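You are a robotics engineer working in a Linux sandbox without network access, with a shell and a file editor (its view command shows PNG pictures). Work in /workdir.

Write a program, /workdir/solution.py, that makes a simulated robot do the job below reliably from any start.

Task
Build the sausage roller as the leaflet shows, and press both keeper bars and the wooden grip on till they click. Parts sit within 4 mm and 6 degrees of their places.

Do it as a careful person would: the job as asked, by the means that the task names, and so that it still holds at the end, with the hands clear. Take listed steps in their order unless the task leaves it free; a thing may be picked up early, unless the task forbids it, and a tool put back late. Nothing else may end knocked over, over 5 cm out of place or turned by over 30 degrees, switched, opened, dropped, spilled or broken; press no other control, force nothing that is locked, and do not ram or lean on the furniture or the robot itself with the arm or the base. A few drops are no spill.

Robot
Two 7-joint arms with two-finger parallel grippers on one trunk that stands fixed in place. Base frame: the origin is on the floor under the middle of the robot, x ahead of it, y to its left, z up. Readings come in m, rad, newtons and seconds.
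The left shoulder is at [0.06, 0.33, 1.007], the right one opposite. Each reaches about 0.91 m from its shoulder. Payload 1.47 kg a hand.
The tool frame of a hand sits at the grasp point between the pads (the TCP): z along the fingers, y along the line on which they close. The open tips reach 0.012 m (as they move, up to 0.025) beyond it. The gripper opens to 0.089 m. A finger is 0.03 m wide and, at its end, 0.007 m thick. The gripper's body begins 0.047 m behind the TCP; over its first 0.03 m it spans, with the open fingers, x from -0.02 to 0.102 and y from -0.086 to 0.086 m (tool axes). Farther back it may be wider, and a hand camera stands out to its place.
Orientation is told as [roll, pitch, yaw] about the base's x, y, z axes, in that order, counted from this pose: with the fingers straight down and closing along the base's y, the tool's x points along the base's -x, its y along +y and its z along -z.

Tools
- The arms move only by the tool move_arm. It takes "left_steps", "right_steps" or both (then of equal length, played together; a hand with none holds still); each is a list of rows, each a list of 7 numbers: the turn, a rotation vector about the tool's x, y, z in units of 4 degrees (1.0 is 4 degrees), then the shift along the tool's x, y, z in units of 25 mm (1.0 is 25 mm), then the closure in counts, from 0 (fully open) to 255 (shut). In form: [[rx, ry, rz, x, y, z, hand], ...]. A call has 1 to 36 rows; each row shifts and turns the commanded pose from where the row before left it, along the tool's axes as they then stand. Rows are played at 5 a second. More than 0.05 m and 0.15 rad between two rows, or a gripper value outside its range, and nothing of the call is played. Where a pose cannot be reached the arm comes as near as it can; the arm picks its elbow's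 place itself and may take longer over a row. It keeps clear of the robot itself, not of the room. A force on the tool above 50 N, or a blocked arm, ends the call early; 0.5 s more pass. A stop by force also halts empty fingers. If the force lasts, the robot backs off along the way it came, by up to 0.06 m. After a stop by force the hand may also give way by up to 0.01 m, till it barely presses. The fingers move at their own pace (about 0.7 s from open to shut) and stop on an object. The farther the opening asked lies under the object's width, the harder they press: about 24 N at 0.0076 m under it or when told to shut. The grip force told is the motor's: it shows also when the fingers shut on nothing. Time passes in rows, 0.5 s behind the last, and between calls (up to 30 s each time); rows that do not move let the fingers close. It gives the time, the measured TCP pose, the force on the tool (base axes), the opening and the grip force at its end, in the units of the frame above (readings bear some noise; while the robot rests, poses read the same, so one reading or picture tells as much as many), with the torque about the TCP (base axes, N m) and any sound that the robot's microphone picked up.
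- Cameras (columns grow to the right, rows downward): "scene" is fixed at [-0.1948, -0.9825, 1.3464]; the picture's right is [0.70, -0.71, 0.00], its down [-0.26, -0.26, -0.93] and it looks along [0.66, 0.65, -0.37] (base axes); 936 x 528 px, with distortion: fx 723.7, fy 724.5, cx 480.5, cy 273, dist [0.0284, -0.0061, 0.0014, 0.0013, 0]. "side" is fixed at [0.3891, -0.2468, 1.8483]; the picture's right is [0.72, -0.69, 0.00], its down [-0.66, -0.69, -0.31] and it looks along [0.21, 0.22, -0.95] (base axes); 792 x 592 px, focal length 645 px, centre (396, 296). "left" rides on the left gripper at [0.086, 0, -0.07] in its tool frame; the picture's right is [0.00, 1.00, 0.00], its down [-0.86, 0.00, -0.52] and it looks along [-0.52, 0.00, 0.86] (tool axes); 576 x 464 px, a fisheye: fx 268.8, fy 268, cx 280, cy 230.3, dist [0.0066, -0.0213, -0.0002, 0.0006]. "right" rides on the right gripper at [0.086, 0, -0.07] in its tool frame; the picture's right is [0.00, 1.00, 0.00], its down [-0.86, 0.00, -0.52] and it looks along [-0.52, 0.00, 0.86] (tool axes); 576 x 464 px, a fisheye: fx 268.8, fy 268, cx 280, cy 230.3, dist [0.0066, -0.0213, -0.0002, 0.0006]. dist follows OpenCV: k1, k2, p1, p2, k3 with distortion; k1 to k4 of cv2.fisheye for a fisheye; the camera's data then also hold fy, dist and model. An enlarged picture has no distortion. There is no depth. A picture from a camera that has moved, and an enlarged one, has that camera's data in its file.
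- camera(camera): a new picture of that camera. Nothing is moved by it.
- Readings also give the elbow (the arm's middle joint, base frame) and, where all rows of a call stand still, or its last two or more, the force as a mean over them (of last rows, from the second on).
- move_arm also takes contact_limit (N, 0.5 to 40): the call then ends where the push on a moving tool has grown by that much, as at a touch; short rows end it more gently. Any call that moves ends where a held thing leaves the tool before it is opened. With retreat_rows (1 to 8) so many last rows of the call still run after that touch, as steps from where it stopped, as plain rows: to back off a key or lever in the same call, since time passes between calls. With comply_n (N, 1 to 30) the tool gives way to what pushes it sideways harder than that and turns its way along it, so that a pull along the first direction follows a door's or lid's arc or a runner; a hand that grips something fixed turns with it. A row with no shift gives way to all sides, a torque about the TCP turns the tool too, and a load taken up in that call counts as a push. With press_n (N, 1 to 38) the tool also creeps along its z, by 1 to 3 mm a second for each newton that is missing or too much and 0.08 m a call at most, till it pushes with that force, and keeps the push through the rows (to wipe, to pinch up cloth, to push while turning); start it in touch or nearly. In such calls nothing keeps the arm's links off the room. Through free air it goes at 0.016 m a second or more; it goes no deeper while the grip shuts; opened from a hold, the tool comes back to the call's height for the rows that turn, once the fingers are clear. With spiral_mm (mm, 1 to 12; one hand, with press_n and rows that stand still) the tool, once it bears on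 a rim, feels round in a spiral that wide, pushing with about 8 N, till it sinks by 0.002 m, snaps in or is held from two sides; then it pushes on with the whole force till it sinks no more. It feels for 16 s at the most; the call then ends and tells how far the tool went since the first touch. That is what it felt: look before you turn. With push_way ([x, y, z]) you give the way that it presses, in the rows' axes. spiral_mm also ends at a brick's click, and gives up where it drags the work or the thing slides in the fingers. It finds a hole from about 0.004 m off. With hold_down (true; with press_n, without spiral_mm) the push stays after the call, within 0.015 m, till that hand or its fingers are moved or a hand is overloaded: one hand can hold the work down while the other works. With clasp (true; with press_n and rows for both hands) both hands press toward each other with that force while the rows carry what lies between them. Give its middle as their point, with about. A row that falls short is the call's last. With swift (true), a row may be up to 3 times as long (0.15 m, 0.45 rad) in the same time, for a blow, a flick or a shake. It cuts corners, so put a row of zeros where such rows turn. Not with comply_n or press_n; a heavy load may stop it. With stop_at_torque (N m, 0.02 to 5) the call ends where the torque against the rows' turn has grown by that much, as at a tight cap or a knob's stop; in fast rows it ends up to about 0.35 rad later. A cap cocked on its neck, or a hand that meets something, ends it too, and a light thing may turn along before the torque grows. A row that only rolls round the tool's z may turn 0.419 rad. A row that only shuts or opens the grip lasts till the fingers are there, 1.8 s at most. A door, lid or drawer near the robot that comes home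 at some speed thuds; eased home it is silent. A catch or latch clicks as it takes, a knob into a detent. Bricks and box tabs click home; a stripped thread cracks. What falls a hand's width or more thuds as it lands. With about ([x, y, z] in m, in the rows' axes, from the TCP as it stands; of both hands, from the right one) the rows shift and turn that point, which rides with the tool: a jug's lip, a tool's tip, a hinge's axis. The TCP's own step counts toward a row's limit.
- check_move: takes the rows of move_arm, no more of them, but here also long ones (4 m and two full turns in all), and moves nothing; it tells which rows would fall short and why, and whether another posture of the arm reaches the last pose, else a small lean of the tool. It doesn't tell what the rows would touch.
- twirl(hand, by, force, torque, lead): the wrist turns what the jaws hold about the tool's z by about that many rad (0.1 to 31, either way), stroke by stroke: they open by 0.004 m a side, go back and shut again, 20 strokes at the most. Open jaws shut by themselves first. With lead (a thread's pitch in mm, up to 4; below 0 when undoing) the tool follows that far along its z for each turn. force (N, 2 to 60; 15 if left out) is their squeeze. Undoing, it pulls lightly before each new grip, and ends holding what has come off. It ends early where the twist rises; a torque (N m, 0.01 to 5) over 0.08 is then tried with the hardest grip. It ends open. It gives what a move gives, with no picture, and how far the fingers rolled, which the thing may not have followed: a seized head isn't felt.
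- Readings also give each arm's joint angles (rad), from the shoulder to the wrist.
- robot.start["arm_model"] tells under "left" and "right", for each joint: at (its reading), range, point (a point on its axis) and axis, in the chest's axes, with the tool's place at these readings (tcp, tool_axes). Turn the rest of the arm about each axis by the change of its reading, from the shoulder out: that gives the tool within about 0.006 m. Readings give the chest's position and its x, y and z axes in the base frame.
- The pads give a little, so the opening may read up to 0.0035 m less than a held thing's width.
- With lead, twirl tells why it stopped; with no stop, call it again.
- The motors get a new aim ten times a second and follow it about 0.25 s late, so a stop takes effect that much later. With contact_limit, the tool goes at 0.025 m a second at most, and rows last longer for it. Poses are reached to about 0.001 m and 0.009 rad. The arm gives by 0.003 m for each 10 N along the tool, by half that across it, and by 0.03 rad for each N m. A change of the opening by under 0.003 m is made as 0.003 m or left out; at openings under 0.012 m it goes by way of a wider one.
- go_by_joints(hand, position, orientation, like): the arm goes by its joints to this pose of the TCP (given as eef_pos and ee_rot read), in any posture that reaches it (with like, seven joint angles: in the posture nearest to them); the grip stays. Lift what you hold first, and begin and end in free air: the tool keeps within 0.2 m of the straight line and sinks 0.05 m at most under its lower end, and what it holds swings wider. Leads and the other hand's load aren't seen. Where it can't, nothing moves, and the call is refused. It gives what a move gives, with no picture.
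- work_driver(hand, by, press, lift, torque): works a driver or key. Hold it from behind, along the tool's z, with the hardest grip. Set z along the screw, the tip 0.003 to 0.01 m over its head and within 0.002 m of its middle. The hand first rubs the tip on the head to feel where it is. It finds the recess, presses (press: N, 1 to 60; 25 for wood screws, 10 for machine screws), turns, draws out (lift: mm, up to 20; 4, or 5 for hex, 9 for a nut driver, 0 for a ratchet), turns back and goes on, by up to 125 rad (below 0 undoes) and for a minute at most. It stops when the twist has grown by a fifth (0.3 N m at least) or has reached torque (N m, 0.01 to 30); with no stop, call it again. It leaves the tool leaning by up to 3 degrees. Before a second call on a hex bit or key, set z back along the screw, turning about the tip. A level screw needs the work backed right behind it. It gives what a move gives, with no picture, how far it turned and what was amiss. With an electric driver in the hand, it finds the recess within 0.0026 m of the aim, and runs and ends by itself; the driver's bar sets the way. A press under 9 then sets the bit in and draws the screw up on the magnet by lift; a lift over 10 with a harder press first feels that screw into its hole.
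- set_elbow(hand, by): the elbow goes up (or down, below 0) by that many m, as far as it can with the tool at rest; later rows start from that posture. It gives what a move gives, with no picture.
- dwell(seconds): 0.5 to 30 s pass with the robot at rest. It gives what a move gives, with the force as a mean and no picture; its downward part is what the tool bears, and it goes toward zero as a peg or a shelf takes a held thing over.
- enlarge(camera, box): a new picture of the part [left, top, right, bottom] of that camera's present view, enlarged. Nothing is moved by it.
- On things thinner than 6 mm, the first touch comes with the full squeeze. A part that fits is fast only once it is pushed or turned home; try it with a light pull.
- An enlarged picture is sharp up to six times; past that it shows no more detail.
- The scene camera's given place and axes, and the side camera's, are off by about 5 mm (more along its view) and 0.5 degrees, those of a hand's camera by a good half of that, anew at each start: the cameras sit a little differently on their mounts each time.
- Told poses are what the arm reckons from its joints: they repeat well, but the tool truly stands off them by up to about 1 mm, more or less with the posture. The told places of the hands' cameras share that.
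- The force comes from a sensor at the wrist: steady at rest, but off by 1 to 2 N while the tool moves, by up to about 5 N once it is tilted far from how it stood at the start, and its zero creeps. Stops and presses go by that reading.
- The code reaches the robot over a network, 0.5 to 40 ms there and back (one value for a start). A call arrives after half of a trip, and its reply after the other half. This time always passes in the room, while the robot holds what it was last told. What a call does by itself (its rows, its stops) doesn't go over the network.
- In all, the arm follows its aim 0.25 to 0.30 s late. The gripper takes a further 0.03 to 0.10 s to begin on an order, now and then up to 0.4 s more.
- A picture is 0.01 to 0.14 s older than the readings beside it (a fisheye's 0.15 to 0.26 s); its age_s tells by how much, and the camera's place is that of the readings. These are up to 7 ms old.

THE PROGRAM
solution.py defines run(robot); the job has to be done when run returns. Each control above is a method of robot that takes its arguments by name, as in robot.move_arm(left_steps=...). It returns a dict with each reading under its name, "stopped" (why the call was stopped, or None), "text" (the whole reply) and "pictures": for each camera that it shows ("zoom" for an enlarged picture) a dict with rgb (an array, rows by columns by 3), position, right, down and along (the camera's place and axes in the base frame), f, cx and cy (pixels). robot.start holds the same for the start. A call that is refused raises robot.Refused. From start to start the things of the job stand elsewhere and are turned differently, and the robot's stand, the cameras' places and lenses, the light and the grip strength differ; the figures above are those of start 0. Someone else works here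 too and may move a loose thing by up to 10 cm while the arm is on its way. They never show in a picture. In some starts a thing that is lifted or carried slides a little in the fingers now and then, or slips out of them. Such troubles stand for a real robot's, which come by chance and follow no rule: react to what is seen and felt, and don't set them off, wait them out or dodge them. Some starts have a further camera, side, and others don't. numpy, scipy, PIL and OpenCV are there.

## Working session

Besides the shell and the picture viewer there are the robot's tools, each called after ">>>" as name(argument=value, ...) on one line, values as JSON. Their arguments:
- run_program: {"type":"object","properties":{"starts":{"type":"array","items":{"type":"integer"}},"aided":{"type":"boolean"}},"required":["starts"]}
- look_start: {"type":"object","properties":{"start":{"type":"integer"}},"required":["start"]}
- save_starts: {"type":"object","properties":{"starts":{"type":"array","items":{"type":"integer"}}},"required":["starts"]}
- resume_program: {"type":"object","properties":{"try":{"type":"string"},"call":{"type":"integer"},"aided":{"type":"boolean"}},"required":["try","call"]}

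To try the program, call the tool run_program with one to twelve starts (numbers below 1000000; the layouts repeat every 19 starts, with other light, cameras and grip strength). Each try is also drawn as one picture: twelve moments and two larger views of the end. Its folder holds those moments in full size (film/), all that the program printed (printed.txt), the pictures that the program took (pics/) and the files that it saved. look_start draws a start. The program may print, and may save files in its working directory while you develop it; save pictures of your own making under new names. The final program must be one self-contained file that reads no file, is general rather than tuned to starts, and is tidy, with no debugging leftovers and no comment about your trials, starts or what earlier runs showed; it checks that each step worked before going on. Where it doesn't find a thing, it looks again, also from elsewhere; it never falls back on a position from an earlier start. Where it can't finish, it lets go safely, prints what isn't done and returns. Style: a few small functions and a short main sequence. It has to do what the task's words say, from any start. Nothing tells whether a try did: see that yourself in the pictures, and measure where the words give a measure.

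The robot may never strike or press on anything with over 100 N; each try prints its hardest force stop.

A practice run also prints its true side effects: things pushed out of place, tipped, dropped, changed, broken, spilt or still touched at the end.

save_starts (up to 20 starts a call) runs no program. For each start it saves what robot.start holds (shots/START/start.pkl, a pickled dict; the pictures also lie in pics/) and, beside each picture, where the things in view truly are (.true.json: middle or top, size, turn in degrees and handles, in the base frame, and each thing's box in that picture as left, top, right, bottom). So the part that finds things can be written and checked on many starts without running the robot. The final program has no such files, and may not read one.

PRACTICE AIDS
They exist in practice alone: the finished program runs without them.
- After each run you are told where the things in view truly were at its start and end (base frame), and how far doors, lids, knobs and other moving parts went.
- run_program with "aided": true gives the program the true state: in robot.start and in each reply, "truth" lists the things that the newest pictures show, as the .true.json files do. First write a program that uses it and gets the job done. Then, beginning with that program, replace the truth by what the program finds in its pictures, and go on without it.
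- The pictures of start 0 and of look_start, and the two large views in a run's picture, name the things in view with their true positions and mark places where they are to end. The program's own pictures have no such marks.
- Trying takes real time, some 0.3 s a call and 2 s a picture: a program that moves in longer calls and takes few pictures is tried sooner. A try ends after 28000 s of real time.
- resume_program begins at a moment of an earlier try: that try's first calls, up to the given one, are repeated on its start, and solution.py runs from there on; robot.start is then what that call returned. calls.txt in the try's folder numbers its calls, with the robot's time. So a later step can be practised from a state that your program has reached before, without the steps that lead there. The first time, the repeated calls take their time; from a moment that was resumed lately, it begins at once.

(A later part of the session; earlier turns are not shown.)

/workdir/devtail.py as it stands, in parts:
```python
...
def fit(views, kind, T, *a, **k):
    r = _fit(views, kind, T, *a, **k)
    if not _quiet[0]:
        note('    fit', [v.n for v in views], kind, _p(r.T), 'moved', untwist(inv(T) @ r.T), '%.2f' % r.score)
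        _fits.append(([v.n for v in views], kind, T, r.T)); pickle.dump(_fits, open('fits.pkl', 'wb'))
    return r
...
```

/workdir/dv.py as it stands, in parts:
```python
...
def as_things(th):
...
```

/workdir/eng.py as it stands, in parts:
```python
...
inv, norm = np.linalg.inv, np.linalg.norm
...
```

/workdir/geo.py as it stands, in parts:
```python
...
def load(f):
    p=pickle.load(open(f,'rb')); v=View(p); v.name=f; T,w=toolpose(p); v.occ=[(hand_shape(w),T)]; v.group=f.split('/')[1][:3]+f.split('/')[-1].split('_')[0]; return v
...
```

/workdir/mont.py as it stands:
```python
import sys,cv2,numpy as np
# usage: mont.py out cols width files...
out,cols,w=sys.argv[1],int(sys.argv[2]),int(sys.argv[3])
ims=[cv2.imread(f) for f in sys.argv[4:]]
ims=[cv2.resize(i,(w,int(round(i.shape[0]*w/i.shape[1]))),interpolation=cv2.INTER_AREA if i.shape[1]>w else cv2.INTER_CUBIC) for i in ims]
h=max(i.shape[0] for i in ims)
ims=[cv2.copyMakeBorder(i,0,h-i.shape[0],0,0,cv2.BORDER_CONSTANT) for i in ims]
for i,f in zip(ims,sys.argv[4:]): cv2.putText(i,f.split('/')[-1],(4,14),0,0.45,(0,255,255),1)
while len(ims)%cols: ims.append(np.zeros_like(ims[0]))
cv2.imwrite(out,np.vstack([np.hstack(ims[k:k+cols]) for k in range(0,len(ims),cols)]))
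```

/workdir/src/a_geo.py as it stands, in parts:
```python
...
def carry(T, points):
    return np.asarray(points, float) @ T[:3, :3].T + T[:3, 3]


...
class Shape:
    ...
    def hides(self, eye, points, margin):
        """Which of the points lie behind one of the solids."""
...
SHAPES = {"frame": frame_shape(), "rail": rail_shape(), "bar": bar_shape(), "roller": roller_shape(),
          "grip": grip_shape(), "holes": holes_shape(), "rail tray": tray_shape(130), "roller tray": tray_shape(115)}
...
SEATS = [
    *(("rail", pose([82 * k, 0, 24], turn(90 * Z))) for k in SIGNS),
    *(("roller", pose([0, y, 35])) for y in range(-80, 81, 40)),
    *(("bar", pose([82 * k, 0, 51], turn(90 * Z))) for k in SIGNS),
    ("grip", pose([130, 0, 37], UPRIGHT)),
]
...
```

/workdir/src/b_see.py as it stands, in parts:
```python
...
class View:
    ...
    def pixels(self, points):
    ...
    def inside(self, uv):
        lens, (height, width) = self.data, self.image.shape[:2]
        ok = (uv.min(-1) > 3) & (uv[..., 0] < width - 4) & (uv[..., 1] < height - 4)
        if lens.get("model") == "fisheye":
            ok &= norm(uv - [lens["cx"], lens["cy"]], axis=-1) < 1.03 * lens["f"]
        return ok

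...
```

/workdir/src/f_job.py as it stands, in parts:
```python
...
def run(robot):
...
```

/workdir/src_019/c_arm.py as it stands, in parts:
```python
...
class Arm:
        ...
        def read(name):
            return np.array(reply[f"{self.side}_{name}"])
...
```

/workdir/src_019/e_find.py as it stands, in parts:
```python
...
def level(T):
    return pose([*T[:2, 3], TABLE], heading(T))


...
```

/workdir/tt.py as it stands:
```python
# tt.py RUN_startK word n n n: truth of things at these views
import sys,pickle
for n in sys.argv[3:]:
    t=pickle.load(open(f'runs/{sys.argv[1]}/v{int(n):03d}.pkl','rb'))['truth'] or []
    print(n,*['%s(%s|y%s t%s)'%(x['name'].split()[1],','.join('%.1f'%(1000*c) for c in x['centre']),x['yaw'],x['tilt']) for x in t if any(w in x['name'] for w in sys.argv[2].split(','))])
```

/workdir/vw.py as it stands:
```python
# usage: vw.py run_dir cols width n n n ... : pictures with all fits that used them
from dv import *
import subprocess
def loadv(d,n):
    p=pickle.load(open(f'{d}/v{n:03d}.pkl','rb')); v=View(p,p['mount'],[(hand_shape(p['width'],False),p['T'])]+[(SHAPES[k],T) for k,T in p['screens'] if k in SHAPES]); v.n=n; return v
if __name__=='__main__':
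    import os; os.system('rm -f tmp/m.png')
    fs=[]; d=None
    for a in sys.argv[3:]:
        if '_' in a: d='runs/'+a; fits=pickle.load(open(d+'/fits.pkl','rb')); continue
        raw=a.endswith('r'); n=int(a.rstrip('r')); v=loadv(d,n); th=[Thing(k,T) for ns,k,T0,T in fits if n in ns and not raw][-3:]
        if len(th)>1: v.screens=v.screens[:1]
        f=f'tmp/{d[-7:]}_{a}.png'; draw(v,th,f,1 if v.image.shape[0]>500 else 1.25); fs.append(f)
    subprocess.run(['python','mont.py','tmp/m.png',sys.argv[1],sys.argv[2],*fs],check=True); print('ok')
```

```bash
cd /workdir && grep -n "refit.*rail" runs/020_start25/log.txt | sed -n '1,200p' | awk '{print $3,$5,$NF}' | grep "(64[0-9]" | head -20; grep -h "refit.*rail" runs/020_start31/log.txt | tail -3 | cut -c1-100;  grep -h "refit.*rail" runs/020_start32/log.txt | tail -3 | cut -c1-100
```

```text
[72] (646.6,417.1,757.4|49.9,0.1,1.9) 0.45
[72] (646.7,421.7,753.9|64.4,0.1,1.9) 0.67
[73] (641.2,369.9,746.3|90.1,0.1,1.9) 0.53
[133] (646.6,425.0,762.0|97.1,-0.9,1.6) 0.72
[133] (646.6,424.9,762.6|97.9,-0.9,1.7) 0.71
[182] (646.4,420.1,757.4|50.1,-0.1,1.8) 0.44
[182] (646.6,423.7,755.7|67.7,-1.0,1.6) 0.60
[241] (648.4,410.6,780.0|96.8,-1.5,1.7) 0.62
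[241] (641.0,410.3,779.7|96.6,1.8,2.2) 0.62
[242] (646.5,369.8,781.7|89.2,0.7,1.9) 0.61
[242] (648.5,369.9,781.2|90.3,0.0,1.9) 0.62
[245] (646.8,423.9,768.9|111.3,-0.0,1.8) 0.66
[245] (646.7,424.7,763.5|100.2,-0.8,1.7) 0.72
[295] (646.6,420.2,757.4|49.9,0.1,1.8) 0.45
[295] (646.7,423.5,757.1|77.1,-0.3,1.7) 0.70
[347] (646.7,423.6,756.9|77.6,-1.0,1.6) 0.72
[347] (646.7,423.6,756.8|77.4,-1.0,1.6) 0.72
    refit [372] rail (555.9,-136.2,760.3|73.5,2.0,-90.7) moved [ 2.69  6.27  1.68 23.36  0.36 -1.93]
    refit [380] rail (690.1,81.3,741.7|90.1,-0.1,-174.7) moved [ 0.84 -0.3   0.05  0.1  -0.15  0.09]
    refit [380] rail (691.0,70.5,740.1|92.9,-0.7,4.9) moved [  0.03  -1.58 -10.89   1.19 179.53  -4.
    refit [262] rail (669.6,-132.6,744.9|33.4,-1.2,-7.2) moved [ -5.81  -7.64  -5.27 -16.71  -1.61  
    refit [270] rail (708.7,151.1,741.7|89.9,0.1,-5.5) moved [-0.41 -0.34 -0.51 -0.13 -0.01 -0.1 ] 0
    refit [270] rail (708.5,150.6,742.3|87.6,1.0,-5.2) moved [-0.14  0.61  0.47 -2.31  0.36 -0.85] 0
```

```bash
cd /workdir && python vw.py 3 520 020_start25 295r 377r 020_start31 380r 020_start32 270r 020_start10 259r 020_start27 $(ls runs/020_start27/v*.pkl | tail -1 | grep -o "v[0-9]*" | tr -d v)r
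```

```text
ok
```

View /workdir/tmp/m.png

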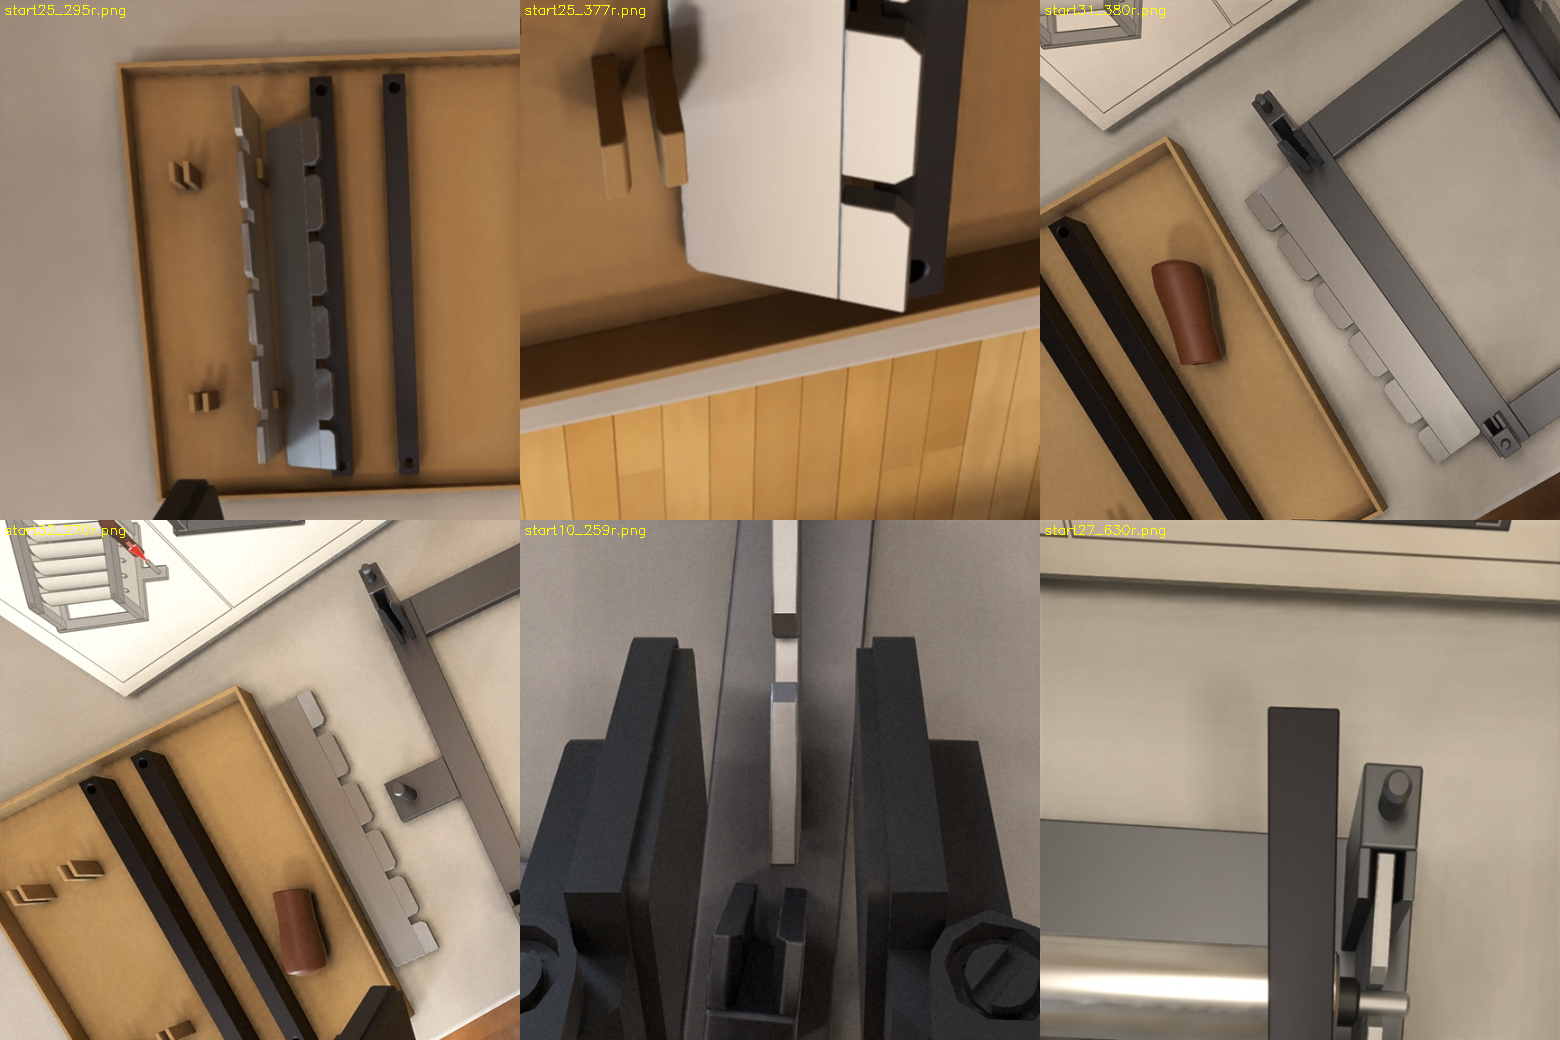

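```bash
cd /workdir && awk '/#1036$/{p=1} /TROUBLE a bar does not/{p=0} p' runs/020_start10/log.txt | grep -v "frame (" | cut -c1-140 | sed 's/ q[-0-9,]*//' | head -64; python tt.py 020_start10 keeper 1039 1047 1051 1064 1068
```

```text
INSTALL bar #1036
PICK bar(664.8,276.1,751.5|-0.1,-0.1,1.9) #1036
  #1037 t1819 r n24 (545.7,272.6,813.7|0.0,35.0,-178.3) w23.2 F[0.3 0.5 0.6]    
    refit [1038, 1039, 1040] bar (669.9,276.9,751.0|0.0,-0.2,1.1) moved [ 5.09  0.62 -0.45  0.11 -0.05 -0.81] 0.84
    refit [1038, 1039, 1040] bar (671.4,277.3,755.4|5.1,2.4,1.2) moved [1.52 0.35 4.37 5.1  2.59 0.02] 0.86
    fit [1038, 1039, 1040] holes (669.9,276.9,751.0|0.0,-0.2,1.1) moved [-0.   -0.05 -0.01  0.01  0.01 -0.  ] 0.62
  #1041 t1822 r n4 (558.8,274.5,801.0|0.0,35.0,-178.8) w23.2 F[0.  0.7 0.4]    
  #1042 t1825 r n13 (576.7,275.3,776.8|-0.2,35.4,-178.9) w23.2 F[0.1 0.4 0.2] conta5   
    short 0.3
  #1043 t1826 r n2 (576.7,275.3,776.8|-0.2,35.4,-178.9) w14.0 F[-0.1  0.3  0.4]    
  #1044 t1828 r n4 (576.1,275.5,801.9|-0.3,35.1,-178.9) w14.0 F[ 0.   0.9 -1. ] conta8   
  #1045 t1833 r n22 (778.2,-163.1,842.9|0.2,34.8,-97.5) w14.0 F[ 0.3  0.1 -0.7]    
ALIGN bar #1045
    fit [1046, 1047, 1048] bar (791.7,-71.2,817.5|-0.5,2.4,82.3) moved [-0.06 -0.6   1.38 -0.17  1.89  0.04] 0.78
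    fit [1046, 1047, 1048] bar (791.7,-71.7,818.0|-0.6,2.8,82.3) moved [-0.47 -0.06  0.51 -0.09  0.43  0.04] 0.82
    astray 1.5 16.8
  #1049 t1834 r n4 (778.0,-165.3,828.6|-0.2,37.4,-98.1) w14.0 F[ 0.2  0.  -0.7]    
  #1050 t1836 r n3 (779.1,-165.6,827.5|-0.5,37.7,-98.1) w14.0 F[ 0.3  0.1 -1.1]    
    fit [1051, 1052, 1053] bar (792.9,-73.1,807.5|-0.0,0.5,82.2) moved [-0.02 -0.27  0.11 -0.07  0.66  0.  ] 0.90
    fit [1051, 1052, 1053] bar (793.0,-73.1,807.6|-0.1,0.7,82.2) moved [-0.02 -0.02  0.11 -0.03  0.12  0.01] 0.90
    astray 1.1 2.9
  #1054 t1837 r n3 (779.2,-165.2,825.0|-0.3,38.3,-97.5) w14.0 F[ 0.3  0.  -1. ]    
  #1055 t1838 r n3 (780.0,-164.8,825.7|-0.8,38.5,-98.3) w14.0 F[ 0.3  0.  -1. ]    
  #1056 t1840 r n3 (779.1,-165.3,824.8|-0.7,38.5,-98.3) w14.0 F[ 0.4  0.  -1. ]    
  #1057 t1841 r n3 (779.9,-164.3,825.1|-0.2,38.4,-97.4) w14.0 F[ 0.2  0.1 -0.6]    
  #1058 t1843 r n7 (780.0,-164.8,816.9|-0.3,38.4,-97.4) w14.0 F[0.2 0.2 0.3] conta6 stopped in row 7 (right hand): 
    short 6.4
  #1059 t1844 r n6 (780.1,-164.8,830.6|-0.3,38.4,-97.4) w14.0 F[ 0.2  0.2 -1.2]    
ALIGN bar #1059
    fit [1060, 1061, 1062] bar (792.4,-74.4,810.9|-0.3,1.1,82.8) moved [-2.53  0.44 -0.93 -0.1   1.18  0.08] 0.81
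    fit [1060, 1061, 1062] bar (792.2,-75.7,810.8|-0.3,0.7,82.8) moved [-1.25  0.04 -0.14  0.01 -0.43 -0.03] 0.83
    astray 5.7 6.4
  #1063 t1846 r n3 (781.0,-159.5,824.7|-0.8,38.9,-98.2) w14.0 F[ 0.3  0.2 -1. ]    
  #1064 t1847 r n3 (781.1,-159.8,824.8|-0.8,38.9,-98.2) w14.0 F[ 0.3  0.3 -1.1]    
  #1065 t1849 r n3 (781.1,-159.8,824.8|-0.8,38.9,-98.2) w14.0 F[ 0.3  0.3 -1.1]    
  #1066 t1850 r n3 (781.0,-159.8,824.3|-0.3,39.0,-97.4) w14.0 F[ 0.5  0.1 -1.1]    
    fit [1067, 1068, 1069] bar (793.3,-71.0,805.4|-0.2,-0.0,82.8) moved [-0.49 -0.18 -0.12  0.1  -0.12  0.05] 0.82
    fit [1067, 1068, 1069] bar (793.2,-71.2,805.4|-0.2,-0.1,82.8) moved [-0.25 -0.    0.07  0.03 -0.04 -0.  ] 0.82
    astray 2.5 -0.4
  #1070 t1851 r n3 (778.9,-160.3,824.5|-0.7,39.2,-98.2) w14.0 F[ 0.3 -0.1 -1.2]    
  #1071 t1853 r n3 (778.9,-160.3,824.5|-0.7,39.2,-98.2) w14.0 F[ 0.3  0.  -1.2]    
  #1072 t1854 r n3 (779.0,-160.7,824.5|-0.3,39.1,-98.4) w14.0 F[ 0.  -0.1 -1. ]    
  #1073 t1855 r n3 (779.2,-160.9,824.9|-0.3,38.9,-98.4) w14.0 F[-0.1 -0.1 -1.5]    
  #1074 t1856 r n3 (779.2,-160.9,824.9|-0.3,38.9,-98.4) w14.0 F[ 0.   0.  -1.6]    
    fit [1075, 1076, 1077] bar (792.8,-72.5,806.3|-0.2,0.3,81.9) moved [0.1  0.11 0.47 0.02 0.25 0.03] 0.82
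    fit [1075, 1076, 1077] bar (792.9,-72.0,806.0|-0.1,0.3,81.9) moved [ 0.46 -0.   -0.28  0.06  0.01 -0.  ] 0.83
    astray 1.1 1.0
  #1078 t1858 r n3 (779.9,-160.3,824.3|-0.7,39.1,-98.1) w14.0 F[ 0.3  0.3 -1. ]    
  #1079 t1860 r n7 (780.4,-160.1,817.2|-0.7,39.1,-98.1) w14.0 F[ 0.4  0.  -0.2] conta6 stopped in row 7 (right hand
    short 7.5
  #1080 t1862 r n6 (780.4,-160.6,829.1|-0.7,39.1,-98.1) w14.0 F[ 0.2  0.3 -1.4]    
ALIGN bar #1080
    fit [1081, 1082, 1083] bar (793.6,-69.0,810.1|0.3,-0.2,82.3) moved [ 2.61 -0.02 -0.35  0.09 -0.31 -0.07] 0.84
    fit [1081, 1082, 1083] bar (793.4,-70.4,809.7|0.1,1.0,82.3) moved [-1.5  -0.01 -0.43 -0.13  1.17  0.05] 0.85
    astray 3.1 5.8
  #1084 t1863 r n3 (780.1,-163.8,823.6|-0.4,40.0,-98.0) w14.0 F[ 0.3  0.2 -1.3]    
  #1085 t1864 r n3 (780.0,-163.5,824.0|-0.4,40.0,-97.9) w14.0 F[ 0.3  0.1 -1.3]    
    fit [1086, 1087, 1088] bar (792.9,-73.5,806.3|-0.1,0.2,82.3) moved [-0.43  0.06  0.22 -0.04  0.17 -0.1 ] 0.86
    fit [1086, 1087, 1088] bar (792.8,-73.8,806.4|-0.2,0.2,82.4) moved [-0.31 -0.    0.09 -0.03 -0.04  0.  ] 0.86
    astray 0.7 0.9
  #1089 t1866 r n3 (779.2,-162.8,823.5|-0.4,40.0,-97.9) w14.0 F[ 0.4  0.2 -1.1]    
  #1090 t1867 r n3 (780.5,-163.3,823.1|-0.4,40.0,-97.9) w14.0 F[-0.1  0.  -1.3]    
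  #1091 t1868 r n3 (780.0,-162.4,823.3|-0.8,40.2,-98.2) w14.0 F[-0.1  0.  -1. ]    
  #1092 t1870 r n7 (780.3,-162.4,816.8|-0.8,40.2,-98.2) w14.0 F[ 0.2 -0.3  0.2] conta6 stopped in row 6 (right hand
1039 keeper(671.0,277.0,756.0|y-89.0 t2) keeper(694.0,232.0,751.0|y-87.0 t0)
1047 keeper(790.0,-69.0,822.0|y-8.0 t3) keeper(694.0,232.0,751.0|y-87.0 t0)
1051 keeper(792.0,-70.0,811.0|y-8.0 t0) keeper(694.0,232.0,751.0|y-87.0 t0)Traceback (most recent call last):
  File "/workdir/tt.py", line 4, in <module>
    t=pickle.load(open(f'runs/{sys.argv[1]}/v{int(n):03d}.pkl','rb'))['truth'] or []
                  ~~~~^^^^^^^^^^^^^^^^^^^^^^^^^^^^^^^^^^^^^^^^^^^^^^
FileNotFoundError: [Errno 2] No such file or directory: 'runs/020_start10/v1064.pkl'
```

```bash
cd /workdir && for s in 27 28 30; do echo == $s; python sm.py 020_start$s | cut -c1-200 | uniq | head -40; done; grep -A9 PRESS_HOME runs/020_start28/log.txt | cut -c1-200 | sed 's/ q[-0-9,]*//; s/push_[^]]*]//' | head -24
```

```text
== 27
  #44 LOOSE 0 10
   PICK rail(677,402,763|0,0,0) #50 T(680,403,764|y0 t0)
#158 INJECTED DROP of a roller
  #177 LOOSE 3 7 bar(676,310,747|-7,-2,0)0.84P
   PICK roller(655,-162,750|0,0,3) #182 T(657,-161,751|y4 t86)
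#223 the right arm did not arrive (stopped in row 8 (right hand): the held thing left the tool; the command
  #322 LOOSE 4 6 roller(845,-759,772|-24,-10,99)0.57P
   PICK roller(845,-759,772|-24,-10,99) #322 T(777,-310,755|y-89 t2)
#323 a roller is not where it was seen
  #432 LOOSE 4 6 bar(679,312,755|-4,4,-0)0.85P
   PICK roller(723,-312,754|0,0,91) #432 T(725,-311,755|y-89 t2)
#476 INJECTED DROP of a roller
  #522 LOOSE 5 5 bar(680,312,758|-4,5,-0)0.84P roller(669,-216,777|-4,-9,90)0.59P
   PICK roller(669,-216,777|-4,-9,90) #522 T(672,-211,769|y-89 t16)
#586 INJECTED DROP of a bar
  #626 LOOSE 5 5 bar(650,-107,791|88,-1,1)0.80P roller(611,-38,768|-7,0,88)0.60P roller(569,-37,759|-8,-3,88)0.56P
   SHIFT bar(650,-107,791|88,-1,1) #626
   PICK bar(650,-107,791|88,-1,1) #626 T(653,-107,794|y-10 t90)
   SET_DOWN #633
#633 there is no place for a bar
   SET_DOWN #635
#635 there is no place for a bar
   SET_DOWN #637
#637 there is no place for a bar
   SET_DOWN #639
#639 there is no place for a bar
   SET_DOWN #641
#641 there is no place for a bar
   SET_DOWN #643
#643 there is no place for a bar
   SET_DOWN #645
#645 there is no place for a bar
   SET_DOWN #647
#647 there is no place for a bar
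== 28
  #40 LOOSE 0 10 bar(661,310,762|-4,0,2)0.81P roller(777,-289,758|5,1,89)0.64P roller(676,-320,754|0,0,91)0.58
   PICK rail(664,399,763|0,0,2) #46 T(664,400,764|y2 t0)
#194 INJECTED DROP of a roller
  #213 LOOSE 5 5 bar(671,310,757|-4,6,1)0.84P grip(725,204,751|2,-8,9)0.72P roller(730,-318,754|0,0,91)0.59
   PICK roller(678,-320,754|0,0,91) #216 T(678,-320,755|y-88 t50)
#226 INJECTED DROP of a roller
  #319 LOOSE 5 5 bar(664,310,760|-4,1,2)0.84P grip(725,204,752|4,-8,8)0.74P roller(731,-318,754|0,0,91)0.59 roller(713,179,751|0,0,4)0.47
   PICK roller(731,-318,754|0,0,91) #319 T(730,-318,755|y-88 t2)
#423 a roller does not go into its seat
   SET_DOWN #425
  #455 LOOSE 5 5 bar(671,310,758|-4,6,1)0.84P grip(725,204,751|1,-8,9)0.74P roller(597,-18,775|2,21,83)0.67P roller(732,-317,754|0,0,91)0.59
   PICK roller(597,-18,775|2,21,83) #455 T(597,-19,774|y84 t117)
#563 INJECTED DROP of a bar
  #576 LOOSE 8 2 grip(725,204,753|-8,-8,8)0.79P bar(665,153,746|-1,0,1)0.85P
   PICK bar(665,153,746|-1,0,1) #579 T(665,155,747|y92 t180)
   SHIFT grip(725,204,753|-8,-8,8) #644
   SET_DOWN #650
  #662 LOOSE 9 1
   HAND_OVER #670
== 30
  #37 LOOSE 0 10 bar(660,385,760|-5,2,178)0.75P
   PICK rail(670,431,763|0,0,178) #43 T(670,433,764|y-2 t0)
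#81 INJECTED DROP of a rail
  #128 LOOSE 0 9 bar(670,385,751|-5,-1,178)0.84P bar(668,342,752|-13,-1,178)0.84P
   PICK rail(666,407,763|0,0,178) #130 T(666,408,764|y-1 t0)
#221 INJECTED DROP of a roller
  #301 LOOSE 4 6 bar(669,383,774|83,-4,179)0.79P roller(659,-107,769|-6,-11,86)0.64P bar(641,158,765|-29,5,-5)0.75P
   SHIFT bar(641,158,765|-29,5,-5) #301
   PICK bar(641,158,765|-29,5,-5) #301 T(667,342,751|y-92 t0)
#302 a bar cannot be grasped
   SHIFT bar(646,157,765|64,-1,-2) #305
   SLIDE bar(646,157,765|64,-1,-2) #305
#305 a bar is out of reach
  #382 LOOSE 4 6 bar(668,342,752|-12,-1,178)0.83P grip(581,293,753|-5,-8,-48)0.75P roller(659,-107,770|-7,-12,86)0.66P bar(662,384,763|-4,0,178)0.76P
   PICK roller(659,-107,770|-7,-12,86) #382 T(659,-107,770|y-94 t35)
#418 INJECTED DROP of a roller
  #535 LOOSE 5 5 bar(669,383,773|81,-3,178)0.82P bar(625,-38,789|5,2,-1)0.81P roller(861,-735,750|0,0,93)0.52
   SHIFT bar(625,-38,789|5,2,-1) #535
   PICK bar(625,-38,789|5,2,-1) #535 T(667,342,751|y-92 t0)
#536 a bar is not where it was seen
  #640 LOOSE 5 5 grip(581,293,755|8,0,-50)0.77P bar(672,385,765|-9,0,178)0.77P bar(697,236,761|51,-7,-175)0.71P roller(621,122,754|9,0,176)0.53P
   PICK roller(777,-254,754|0,0,85) #640 T(777,-254,755|y-94 t4)
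#718 a roller does not go into its seat
   SET_DOWN #720
  #800 LOOSE 5 5 roller(780,-252,751|6,0,86)0.69P bar(661,384,762|-4,0,178)0.79P roller(476,318,751|0,0,33)0.59
   PICK roller(476,318,751|0,0,33) #800 T(642,59,776|y-92 t33)
#801 a roller is not where it was seen
  #913 LOOSE 5 5 bar(665,342,753|76,-4,178)0.81P bar(661,385,761|-4,1,178)0.77P roller(842,46,772|10,-3,75)0.48P
   PICK roller(778,-253,754|0,0,85) #913 T(777,-254,755|y-94 t5)
#979 a roller does not go into its seat
   SET_DOWN #981
  #1017 LOOSE 5 5 roller(616,41,773|-5,19,95)0.77P bar(667,342,745|-13,-1,178)0.85P grip(581,293,753|-1,-8,-48)0.76P bar(672,385,765|80,0,178)0.77P
   PICK roller(616,41,773|-5,19,95) #1017 T(617,42,774|y-85 t22)
#1073 a bar cannot be grasped
   PICK bar(672,385,757|-12,3,177) #1076 T(668,387,751|y-92 t0)
#1086 INJECTED DROP of a bar
  #1128 LOOSE 7 3 bar(649,101,793|89,-1,178)0.80P bar(661,342,758|77,-2,178)0.77P
   PICK bar(649,101,793|89,-1,178) #1130 T(648,101,794|y-102 t90)
   HAND_OVER #1137
   PICK bar(639,100,850|134,0,179) #1142 T(640,102,850|y-91 t47)
PRESS_HOME bar(672.5,-71.8,791.2|-0.0,0.1,2.6) #548
  #549 t792 l n2 (655.2,-73.1,861.9|0.0,14.1,-176.9) w0.0 F[-0.5  0.3  0. ]    
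  #550 t794 l n5 (679.8,-71.3,847.5|0.0,14.1,-176.9) w0.0 F[ 0.   0.6 -0.2]    
  #551 t796 l n10 (680.3,-71.6,827.7|0.0,14.2,-177.1) w0.0 F[-0.3  0.7  0.1] conta3 stopped in row 10 (left hand): TOUCH  
    short 2.3
  #552 t798 l n8 (682.2,-72.4,826.4|0.4,14.6,-177.2) w0.0 F[-7.3  5.4 22.9] press24   {'heard': 'snap'} hea
  #553 t801 l n11 (680.5,-71.3,849.3|0.1,14.1,-176.8) w0.0 F[-0.1  0.7 -0.4]    
INSTALL bar #553
PICK bar(669.9,264.2,750.6|0.1,-0.1,2.4) #553
  #554 t805 l n16 (652.9,263.9,818.9|-0.2,15.2,-177.8) w24.1 F[-0.1  0.7 -0.2]    
--
PRESS_HOME bar(665.4,91.7,791.6|-0.0,-0.1,2.5) #637
  #638 t905 l n2 (677.0,91.3,858.5|0.1,22.9,-177.3) w0.0 F[-0.3  0.6  0.2]    
  #639 t906 l n4 (668.6,92.1,848.3|0.1,22.9,-177.3) w0.0 F[-0.5  0.2  0.1]    
  #640 t909 l n10 (669.1,92.1,827.4|0.1,22.9,-177.3) w0.0 F[-0.5  0.2  0.8] conta3   
    short 0.8
  #641 t911 l n8 (670.4,91.8,827.4|0.3,23.3,-177.2) w0.0 F[-10.    5.4  23.9] press24    
  #642 t913 l n8 (670.4,91.8,827.4|0.4,23.4,-177.2) w0.0 F[-13.1   6.8  29.4] press30    
  #643 t915 l n8 (670.5,91.8,827.3|0.4,23.4,-177.2) w0.0 F[-17.7   8.9  37.6] press37    
  #644 t918 l n11 (669.1,92.6,845.3|-0.1,22.9,-177.4) w0.0 F[-0.8  0.6 -0.3]    
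INSTALL grip #644
--
PRESS_HOME grip(675.3,-119.5,777.8|119.5,-90.0,153.0) #703
  #704 t1069 r n2 (675.6,-118.5,857.3|0.6,-0.8,-162.6) w0.0 F[-0.5  0.  -0.6]    
```

```bash
cd /workdir && grep -A6 "PICK bar(665" runs/020_start28/log.txt | grep refit | cut -c1-60; grep -A6 "PICK bar(669.9" runs/020_start28/log.txt | grep refit | cut -c1-60; ls runs/020_start28/v58* runs/020_start28/v55*
```

```text
    refit [581, 582, 583] bar (666.0,154.6,742.2|2.5,-2.1,1.
    refit [581, 582, 583] bar (666.1,154.6,742.1|2.6,-2.1,1.
    refit [585, 586, 587] bar (666.0,154.1,743.2|1.3,-1.5,1.
    refit [555, 556, 557] bar (670.2,264.4,751.0|0.2,0.0,2.4
    refit [555, 556, 557] bar (669.7,264.2,751.4|-0.9,-0.3,2
runs/020_start28/v555.pkl
runs/020_start28/v556.pkl
runs/020_start28/v557.pkl
runs/020_start28/v581.pkl
runs/020_start28/v582.pkl
runs/020_start28/v583.pkl
runs/020_start28/v585.pkl
runs/020_start28/v586.pkl
runs/020_start28/v587.pkl
```

```bash
cd /workdir && cat > raw.py <<'E'
# raw.py cols RUN_startK n n ... : raw pictures, brightened
import sys,pickle,cv2,numpy as np,subprocess
fs=[]
for a in sys.argv[3:]:
    if '_' in a: d='runs/'+a; continue
    im=pickle.load(open(f'{d}/v{int(a):03d}.pkl','rb'))['rgb'][:,:,::-1]
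    f=f'tmp/{d[-7:]}_{a}.png'; cv2.imwrite(f,np.uint8(255*(im/255)**0.55)); fs.append(f)
subprocess.run(['python','mont.py','tmp/m.png',sys.argv[1],sys.argv[2],*fs])
E
python raw.py 3 520 020_start28 556 557 555 586 587 585
```

```text
(no output)
```

View /workdir/tmp/m.png

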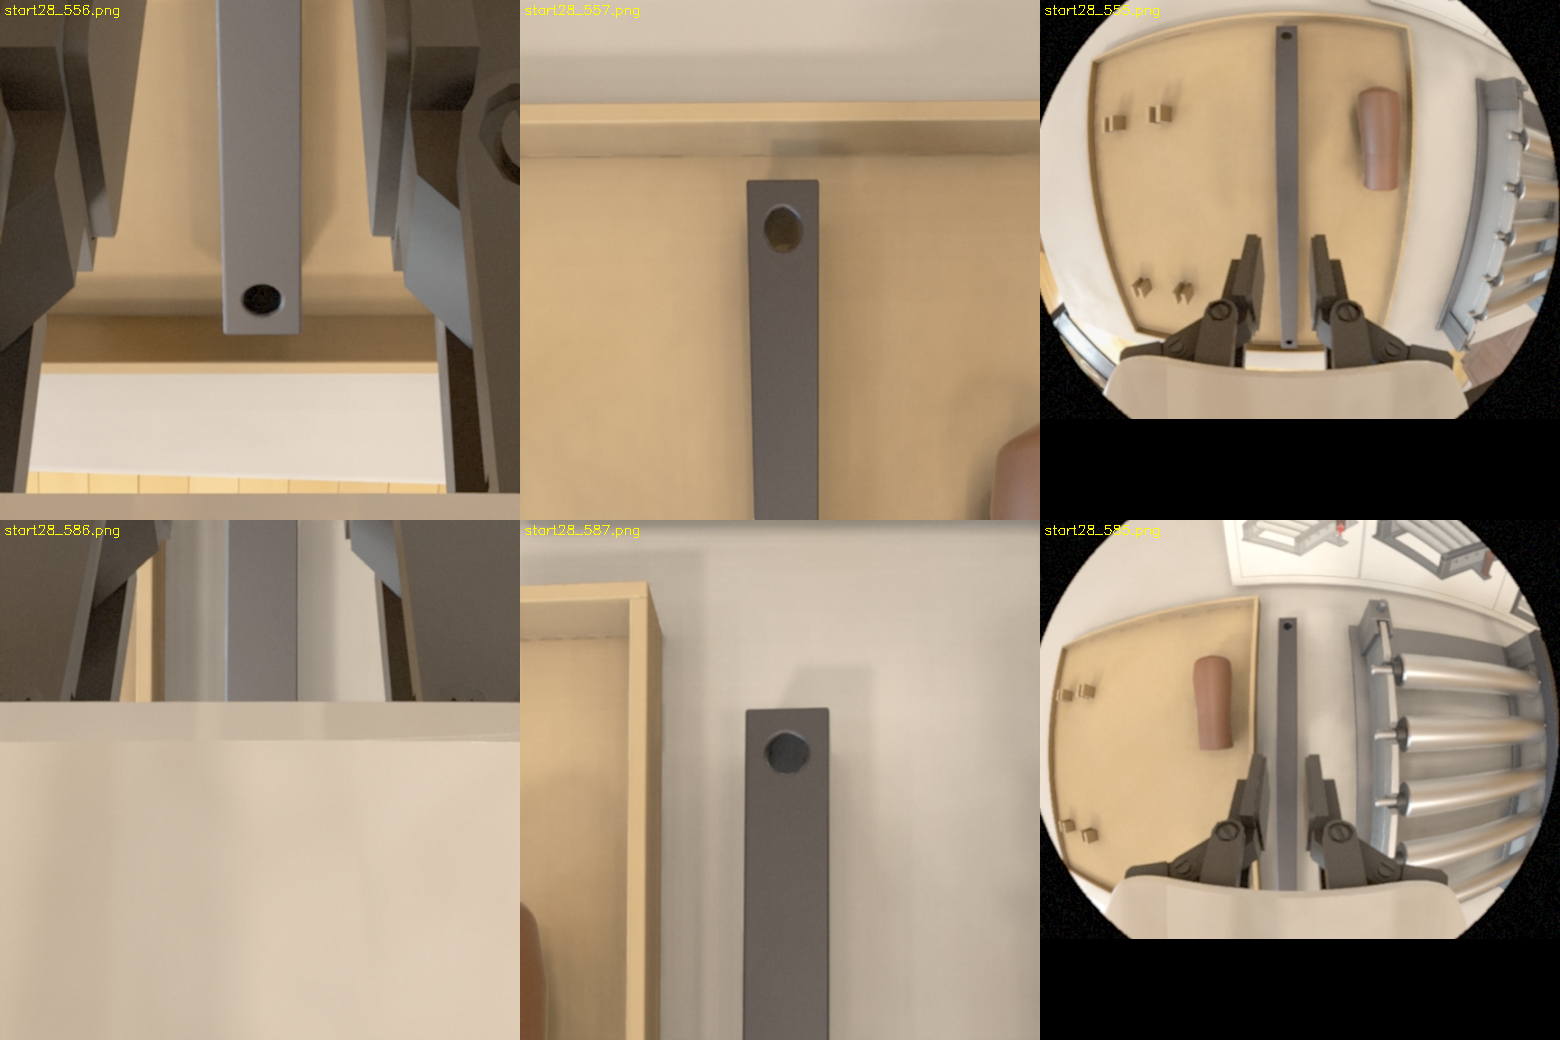

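```bash
cd /workdir && grep -h "heard" runs/020_start28/log.txt runs/020_start30/log.txt| sed 's/ q[-0-9,]*//; s/push_[^]]*]//' | cut -c1-150; awk '/#600 /{p=1} /PRESS_HOME/{p=0} p' runs/020_start28/log.txt | tail -22| cut -c1-140 | sed 's/ q[-0-9,]*//'; python tt.py 020_start30 keeper 1135 1420 1300 1301 1302 2>&1 | head -3; python - <<'E'
import pickle,glob
for s in (28,30):
    for f in sorted(glob.glob(f'/workdir/runs/020_start{s}/v*.pkl'),key=lambda f:int(f.split('/v')[-1][:-4]))[-3:-2]:
        print([t for t in pickle.load(open(f,'rb'))['truth'] if 'keeper' in t['name']])
E
```

```text
  #552 t798 l n8 (682.2,-72.4,826.4|0.4,14.6,-177.2) w0.0 F[-7.3  5.4 22.9] press24   {'heard': 'snap'} heard: snap
  #707 t1075 r n8 (666.4,-121.8,836.3|0.5,0.4,-162.6) w0.0 F[-7.9 -2.5 24.6] press24   {'heard': 'snap'} heard: snap
  #1320 t2027 l n8 (646.8,-24.7,826.9|0.5,14.0,177.5) w0.0 F[-13.    8.8  24.5] press24   {'heard': 'snap'} heard: snap
  #1376 t2081 l n8 (653.6,138.4,826.8|0.2,14.1,177.6) w0.0 F[-13.8   5.3  23.5] press24   {'heard': 'snap'} heard: snap
  #1417 t2151 r n8 (626.3,-77.1,836.1|-0.3,0.2,-157.4) w0.0 F[-9.7 -5.1 23. ] press24   {'heard': 'snap'} heard: snap
    fit [621, 622, 623] bar (664.4,92.1,805.1|0.0,-0.3,2.2) moved [ 0.38 -0.06 -1.26  0.02 -0.49 -0.03] 0.85
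    fit [621, 622, 623] bar (664.4,92.1,804.5|-0.0,-0.7,2.2) moved [ 0.01 -0.   -0.63 -0.   -0.32  0.  ] 0.85
    fit [621, 622, 623] frame (669.1,9.3,740.0|0.0,-0.0,-87.6) moved [ 0.43  0.27 -0.    0.01 -0.01  0.  ] 0.71
    astray 1.3 -0.1
  #624 t893 l n3 (694.2,92.8,831.6|0.5,23.3,-177.1) w14.0 F[-0.3  0.4 -1.1]    
  #625 t894 l n3 (694.7,93.1,831.0|0.1,22.8,-177.8) w14.0 F[-0.5  0.7 -1.4]    
  #626 t895 l n3 (694.7,93.1,831.0|0.1,22.8,-177.8) w14.0 F[-0.6  0.8 -1.4]    
  #627 t896 l n3 (695.1,93.4,831.7|0.1,22.9,-177.3) w14.0 F[-0.5  0.2 -1.5]    
  #628 t897 l n3 (694.6,92.5,831.4|0.1,22.8,-177.3) w14.0 F[-0.5  0.4 -1.2]    
  #629 t899 l n7 (695.2,92.8,816.9|0.1,22.8,-177.3) w14.0 F[-0.5  0.5 -1.2] conta6   
    short 0.0
IS_SEATED bar #629
    fit [630, 631, 632] bar (664.9,91.3,791.0|-0.0,0.1,2.7) moved [-0.69  0.05  0.02  0.    0.07  0.25] 0.76
    fit [630, 631, 632] frame (669.0,8.9,739.8|0.0,-0.0,-87.6) moved [ 0.41 -0.13 -0.23  0.   -0.01 -0.03] 0.66
    astray 1.2 0.4
LET_GO 22 #632
  #633 t901 l n2 (695.2,92.8,817.2|0.1,22.9,-177.3) w21.3 F[-0.6  0.7 -0.1]    
  #634 t903 l n8 (677.0,91.3,858.6|0.1,22.9,-177.3) w21.6 F[-0.4  0.7  0. ]    
IS_SEATED bar #634
    fit [635, 636, 637] bar (665.3,91.3,789.4|-0.0,-0.3,2.7) moved [-0.29  0.52 -1.37 -0.04 -0.3   0.25] 0.75
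    fit [635, 636, 637] frame (669.0,9.7,740.6|0.1,-0.0,-87.5) moved [-0.83  0.05  0.58  0.07 -0.    0.09] 0.68
    astray 0.7 -1.7
Traceback (most recent call last):
  File "/workdir/tt.py", line 4, in <module>
    t=pickle.load(open(f'runs/{sys.argv[1]}/v{int(n):03d}.pkl','rb'))['truth'] or []
[{'name': 'black keeper bar', 'centre': [0.672, -0.072, 0.792], 'size': [0.014, 0.252, 0.014], 'yaw': -87.0, 'tilt': 0, 'foot_top_z': [0.785, 0.799]}, {'name': 'black keeper bar', 'centre': [0.664, 0.092, 0.792], 'size': [0.014, 0.252, 0.014], 'yaw': 93.0, 'tilt': 180, 'foot_top_z': [0.785, 0.799]}]
[{'name': 'black keeper bar', 'centre': [0.645, 0.14, 0.792], 'size': [0.014, 0.252, 0.014], 'yaw': -92.0, 'tilt': 0, 'foot_top_z': [0.785, 0.799]}, {'name': 'black keeper bar', 'centre': [0.638, -0.024, 0.792], 'size': [0.014, 0.252, 0.014], 'yaw': -92.0, 'tilt': 0, 'foot_top_z': [0.785, 0.799]}]
```

```bash
cd /workdir && cat > t20.py <<'E'
from vw import *
d='runs/020_start28'; fits=pickle.load(open(d+'/fits.pkl','rb')); tiles=[]
for ns,k,T0,T in fits:
    if k=='bar' and len(ns)==3 and ns[0]>500:
        for n in ns[1:]:
            if any(t[0]==n for t in tiles): continue
            v=loadv(d,n)
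            for e in (-1,1):
                c=carry(T,[118*e,0,7*np.sign(T[2,2])])
                if v.inside(v.pixels(c)) and not v.screens[0][0].hides(carry(inv(v.screens[0][1]),v.T[:3,3]),carry(inv(v.screens[0][1]),c)[None],-3)[0]:
                    g=np.linspace(-9,9,180); P=carry(T,np.stack(np.meshgrid(118*e+g,g,7*np.sign(T[2,2]),indexing='ij'),-1)[:,:,0])
                    im=cv2.remap(v.data['rgb'],v.pixels(P).astype('f'),None,cv2.INTER_CUBIC)[:,:,::-1]
                    im=np.uint8(np.clip(im*2.2,0,255)).copy(); cv2.putText(im,str(n),(2,14),0,0.5,(0,255,255)); tiles.append((n,im))
t=[i for _,i in tiles][:32]; t+=[t[0]*0]*(-len(t)%8)
cv2.imwrite('tmp/m.png',np.vstack([np.hstack(t[i:i+8]) for i in range(0,len(t),8)]))
E
python t20.py
```

```text
(no output)
```

View /workdir/tmp/m.png

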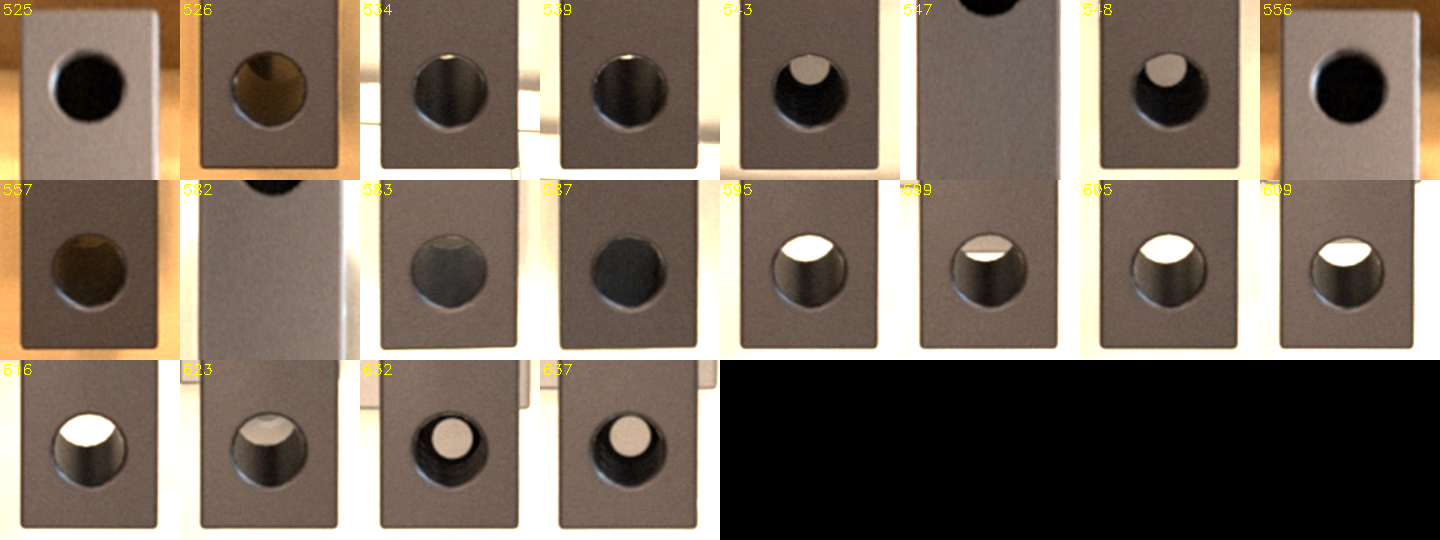

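```bash
cd /workdir
cat > t21.py <<'E'
# roller seat review scores vs truth
from vw import *
import os,re
R={0:[],1:[]}
for d in sorted(glob.glob('runs/020*')+glob.glob('runs/018*')):
    fits=pickle.load(open(d+'/fits.pkl','rb')); last={}
    for ns,k,T0,T in fits:
        if k=='frame' and len(ns)==1: last[ns[0]]=T
    for n,F in last.items():
        v=loadv(d,n); th=as_things(v.data['truth'] or []); F=level(F)
        rails=[t for t in th if t.kind=='rail' and min(norm(t.T[:3,3]-(F@S)[:3,3]) for k,S in SEATS[:2])<5]
        if len(rails)<2: continue
        v.screens+=[(SHAPES['rail'],F@S) for k,S in SEATS[:2]]
        row=[]
        for k,S in SEATS[2:7]:
            dist=min([norm(t.T[:3,3]-(F@S)[:3,3]) for t in th if t.kind=='roller']+[99]); 
            s=fit([v],'roller',F@S,6*[0.5]).score
            row.append('%.2f%s'%(s,'*' if dist<4 else '?' if dist<25 else ' ')); 
            if dist<4 or dist>25: R[int(dist<4)].append(s)
        print(d[5:],n,*row)
for k in R: print(k,np.percentile(R[k],[0,5,25,50,75,95,100]))
E
export OMP_NUM_THREADS=1; python t21.py
```

```text
Traceback (most recent call last):
  File "/workdir/t21.py", line 10, in <module>
    v=loadv(d,n); th=as_things(v.data['truth'] or []); F=level(F)
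  File "/workdir/vw.py", line 5, in loadv
    p=pickle.load(open(f'{d}/v{n:03d}.pkl','rb')); v=View(p,p['mount'],[(hand_shape(p['width'],False),p['T'])]+[(SHAPES[k],T) for k,T in p['screens'] if k in SHAPES]); v.n=n; return v
                  ~~~~^^^^^^^^^^^^^^^^^^^^^^^^^^
FileNotFoundError: [Errno 2] No such file or directory: 'runs/018_start10/v000.pkl'
```

```bash
cd /workdir && python - <<'E'
s=open('t21.py').read()
s=s.replace("""        if k=='frame' and len(ns)==1: last[ns[0]]=T
""","""        if k=='frame' and ns==[0]: F=T
        if k=='roller' and len(ns)==1 and norm(T0[:3,3]-T[:3,3])<3 and abs(T0[2,3]-775)<0.01: last[ns[0]]=F
""")
open('t21.py','w').write(s)
E
export OMP_NUM_THREADS=1; python t21.py
```

```text
018_start10 387 0.66* 0.71* 0.71* 0.42  0.39 
018_start10 429 0.67* 0.66* 0.71* 0.39  0.40 
018_start10 540 0.65* 0.68* 0.70* 0.68* 0.71*
018_start10 560 0.69* 0.71* 0.65* 0.69* 0.72*
018_start10 579 0.66* 0.65* 0.69* 0.67* 0.71*
018_start10 598 0.70* 0.69* 0.65* 0.67* 0.72*
018_start10 618 0.69* 0.68* 0.68* 0.66* 0.72*
018_start10 638 0.70* 0.65* 0.69* 0.69* 0.72*
018_start3 285 0.32  0.37  0.38  0.39  0.62*
018_start3 365 0.35  0.38  0.34  0.67* 0.63*
020_start10 868 0.71* 0.41? 0.44? 0.42  0.43 
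020_start10 1031 0.68* 0.68* 0.72* 0.71* 0.71*
020_start22 287 0.34? 0.50  0.42? 0.42  0.58*
020_start27 168 0.75* 0.37  0.40  0.42  0.44 
020_start27 233 0.74* 0.72* 0.42  0.36  0.44 
020_start27 336 0.75* 0.74* 0.42  0.35  0.40 
020_start27 486 0.73* 0.70* 0.69* 0.35  0.40 
020_start27 596 0.66* 0.61* 0.64* 0.48* 0.47*
020_start28 204 0.36  0.31  0.60* 0.61* 0.64*
020_start28 236 0.38  0.32  0.62* 0.63* 0.62*
020_start28 436 0.44  0.32  0.61* 0.64* 0.63*
020_start30 231 0.41  0.35  0.37  0.64* 0.72*
020_start30 315 0.45  0.38  0.37  0.68* 0.73*
020_start30 430 0.42  0.45? 0.59* 0.67* 0.73*
020_start30 549 0.43  0.44? 0.59* 0.63* 0.71*
020_start30 731 0.38  0.42? 0.57* 0.64* 0.71*
020_start30 814 0.40  0.41? 0.61* 0.63* 0.77*
020_start30 992 0.37  0.39? 0.56* 0.65* 0.74*
020_start30 1096 0.58* 0.61* 0.57* 0.65* 0.70*
020_start30 1168 0.61* 0.59* 0.51* 0.66* 0.69*
020_start30 1270 0.58* 0.60* 0.55* 0.63* 0.71*
0 [0.31 0.32 0.36 0.39 0.42 0.44 0.5 ]
1 [0.47 0.57 0.63 0.67 0.71 0.74 0.77]
```

```bash
cd /workdir && cat > t22.py <<'E'
# dataset of verified candidates: per-point features at the fitted pose, labels from truth
from vw import *
import os
K={'rail':'side rail','roller':'steel','bar':'keeper','grip':'wooden'}
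D=[]
for d in sorted(glob.glob('runs/020*')+glob.glob('runs/018*')):
    fits=pickle.load(open(d+'/fits.pkl','rb'))
    for a,b in zip(fits,fits[1:]):
        if not(a[0]==b[0] and a[1]==b[1] in K and len(a[0])==1 and a[0][0] and np.allclose(a[3],b[2])): continue
        kind,n=a[1],a[0][0]; tr=pickle.load(open(f'{d}/v{n:03d}.pkl','rb'))['truth'] or []
        tp=[np.array(t['centre'])*1000 for t in tr if K[kind] in t['name']]
        v=loadv(d,n); eye=v.T[:3,3]
        def off(T):
            if not tp: return 99,99
            p=min(tp,key=lambda p:norm(v.pixels(p)-v.pixels(T[:3,3]))); ray=(p-eye)/norm(p-eye); e=T[:3,3]-p
            return norm(e-ray*(e@ray)),norm(e)
        D.append(dict(d=d,n=n,kind=kind,T0=a[2],T1=a[3],T2=b[3],off1=off(a[3]),off2=off(b[3])))
pickle.dump(D,open('tmp/cands.pkl','wb'))
for k in K: print(k,sum(x['kind']==k and x['off2'][0]<5 for x in D),sum(x['kind']==k and x['off2'][0]>12 for x in D))
E
export OMP_NUM_THREADS=1; time python t22.py
```

```text
rail 84 560
roller 323 800
bar 162 279
grip 86 0
real	0m21.571s
user	0m9.007s
sys	0m4.810s
```

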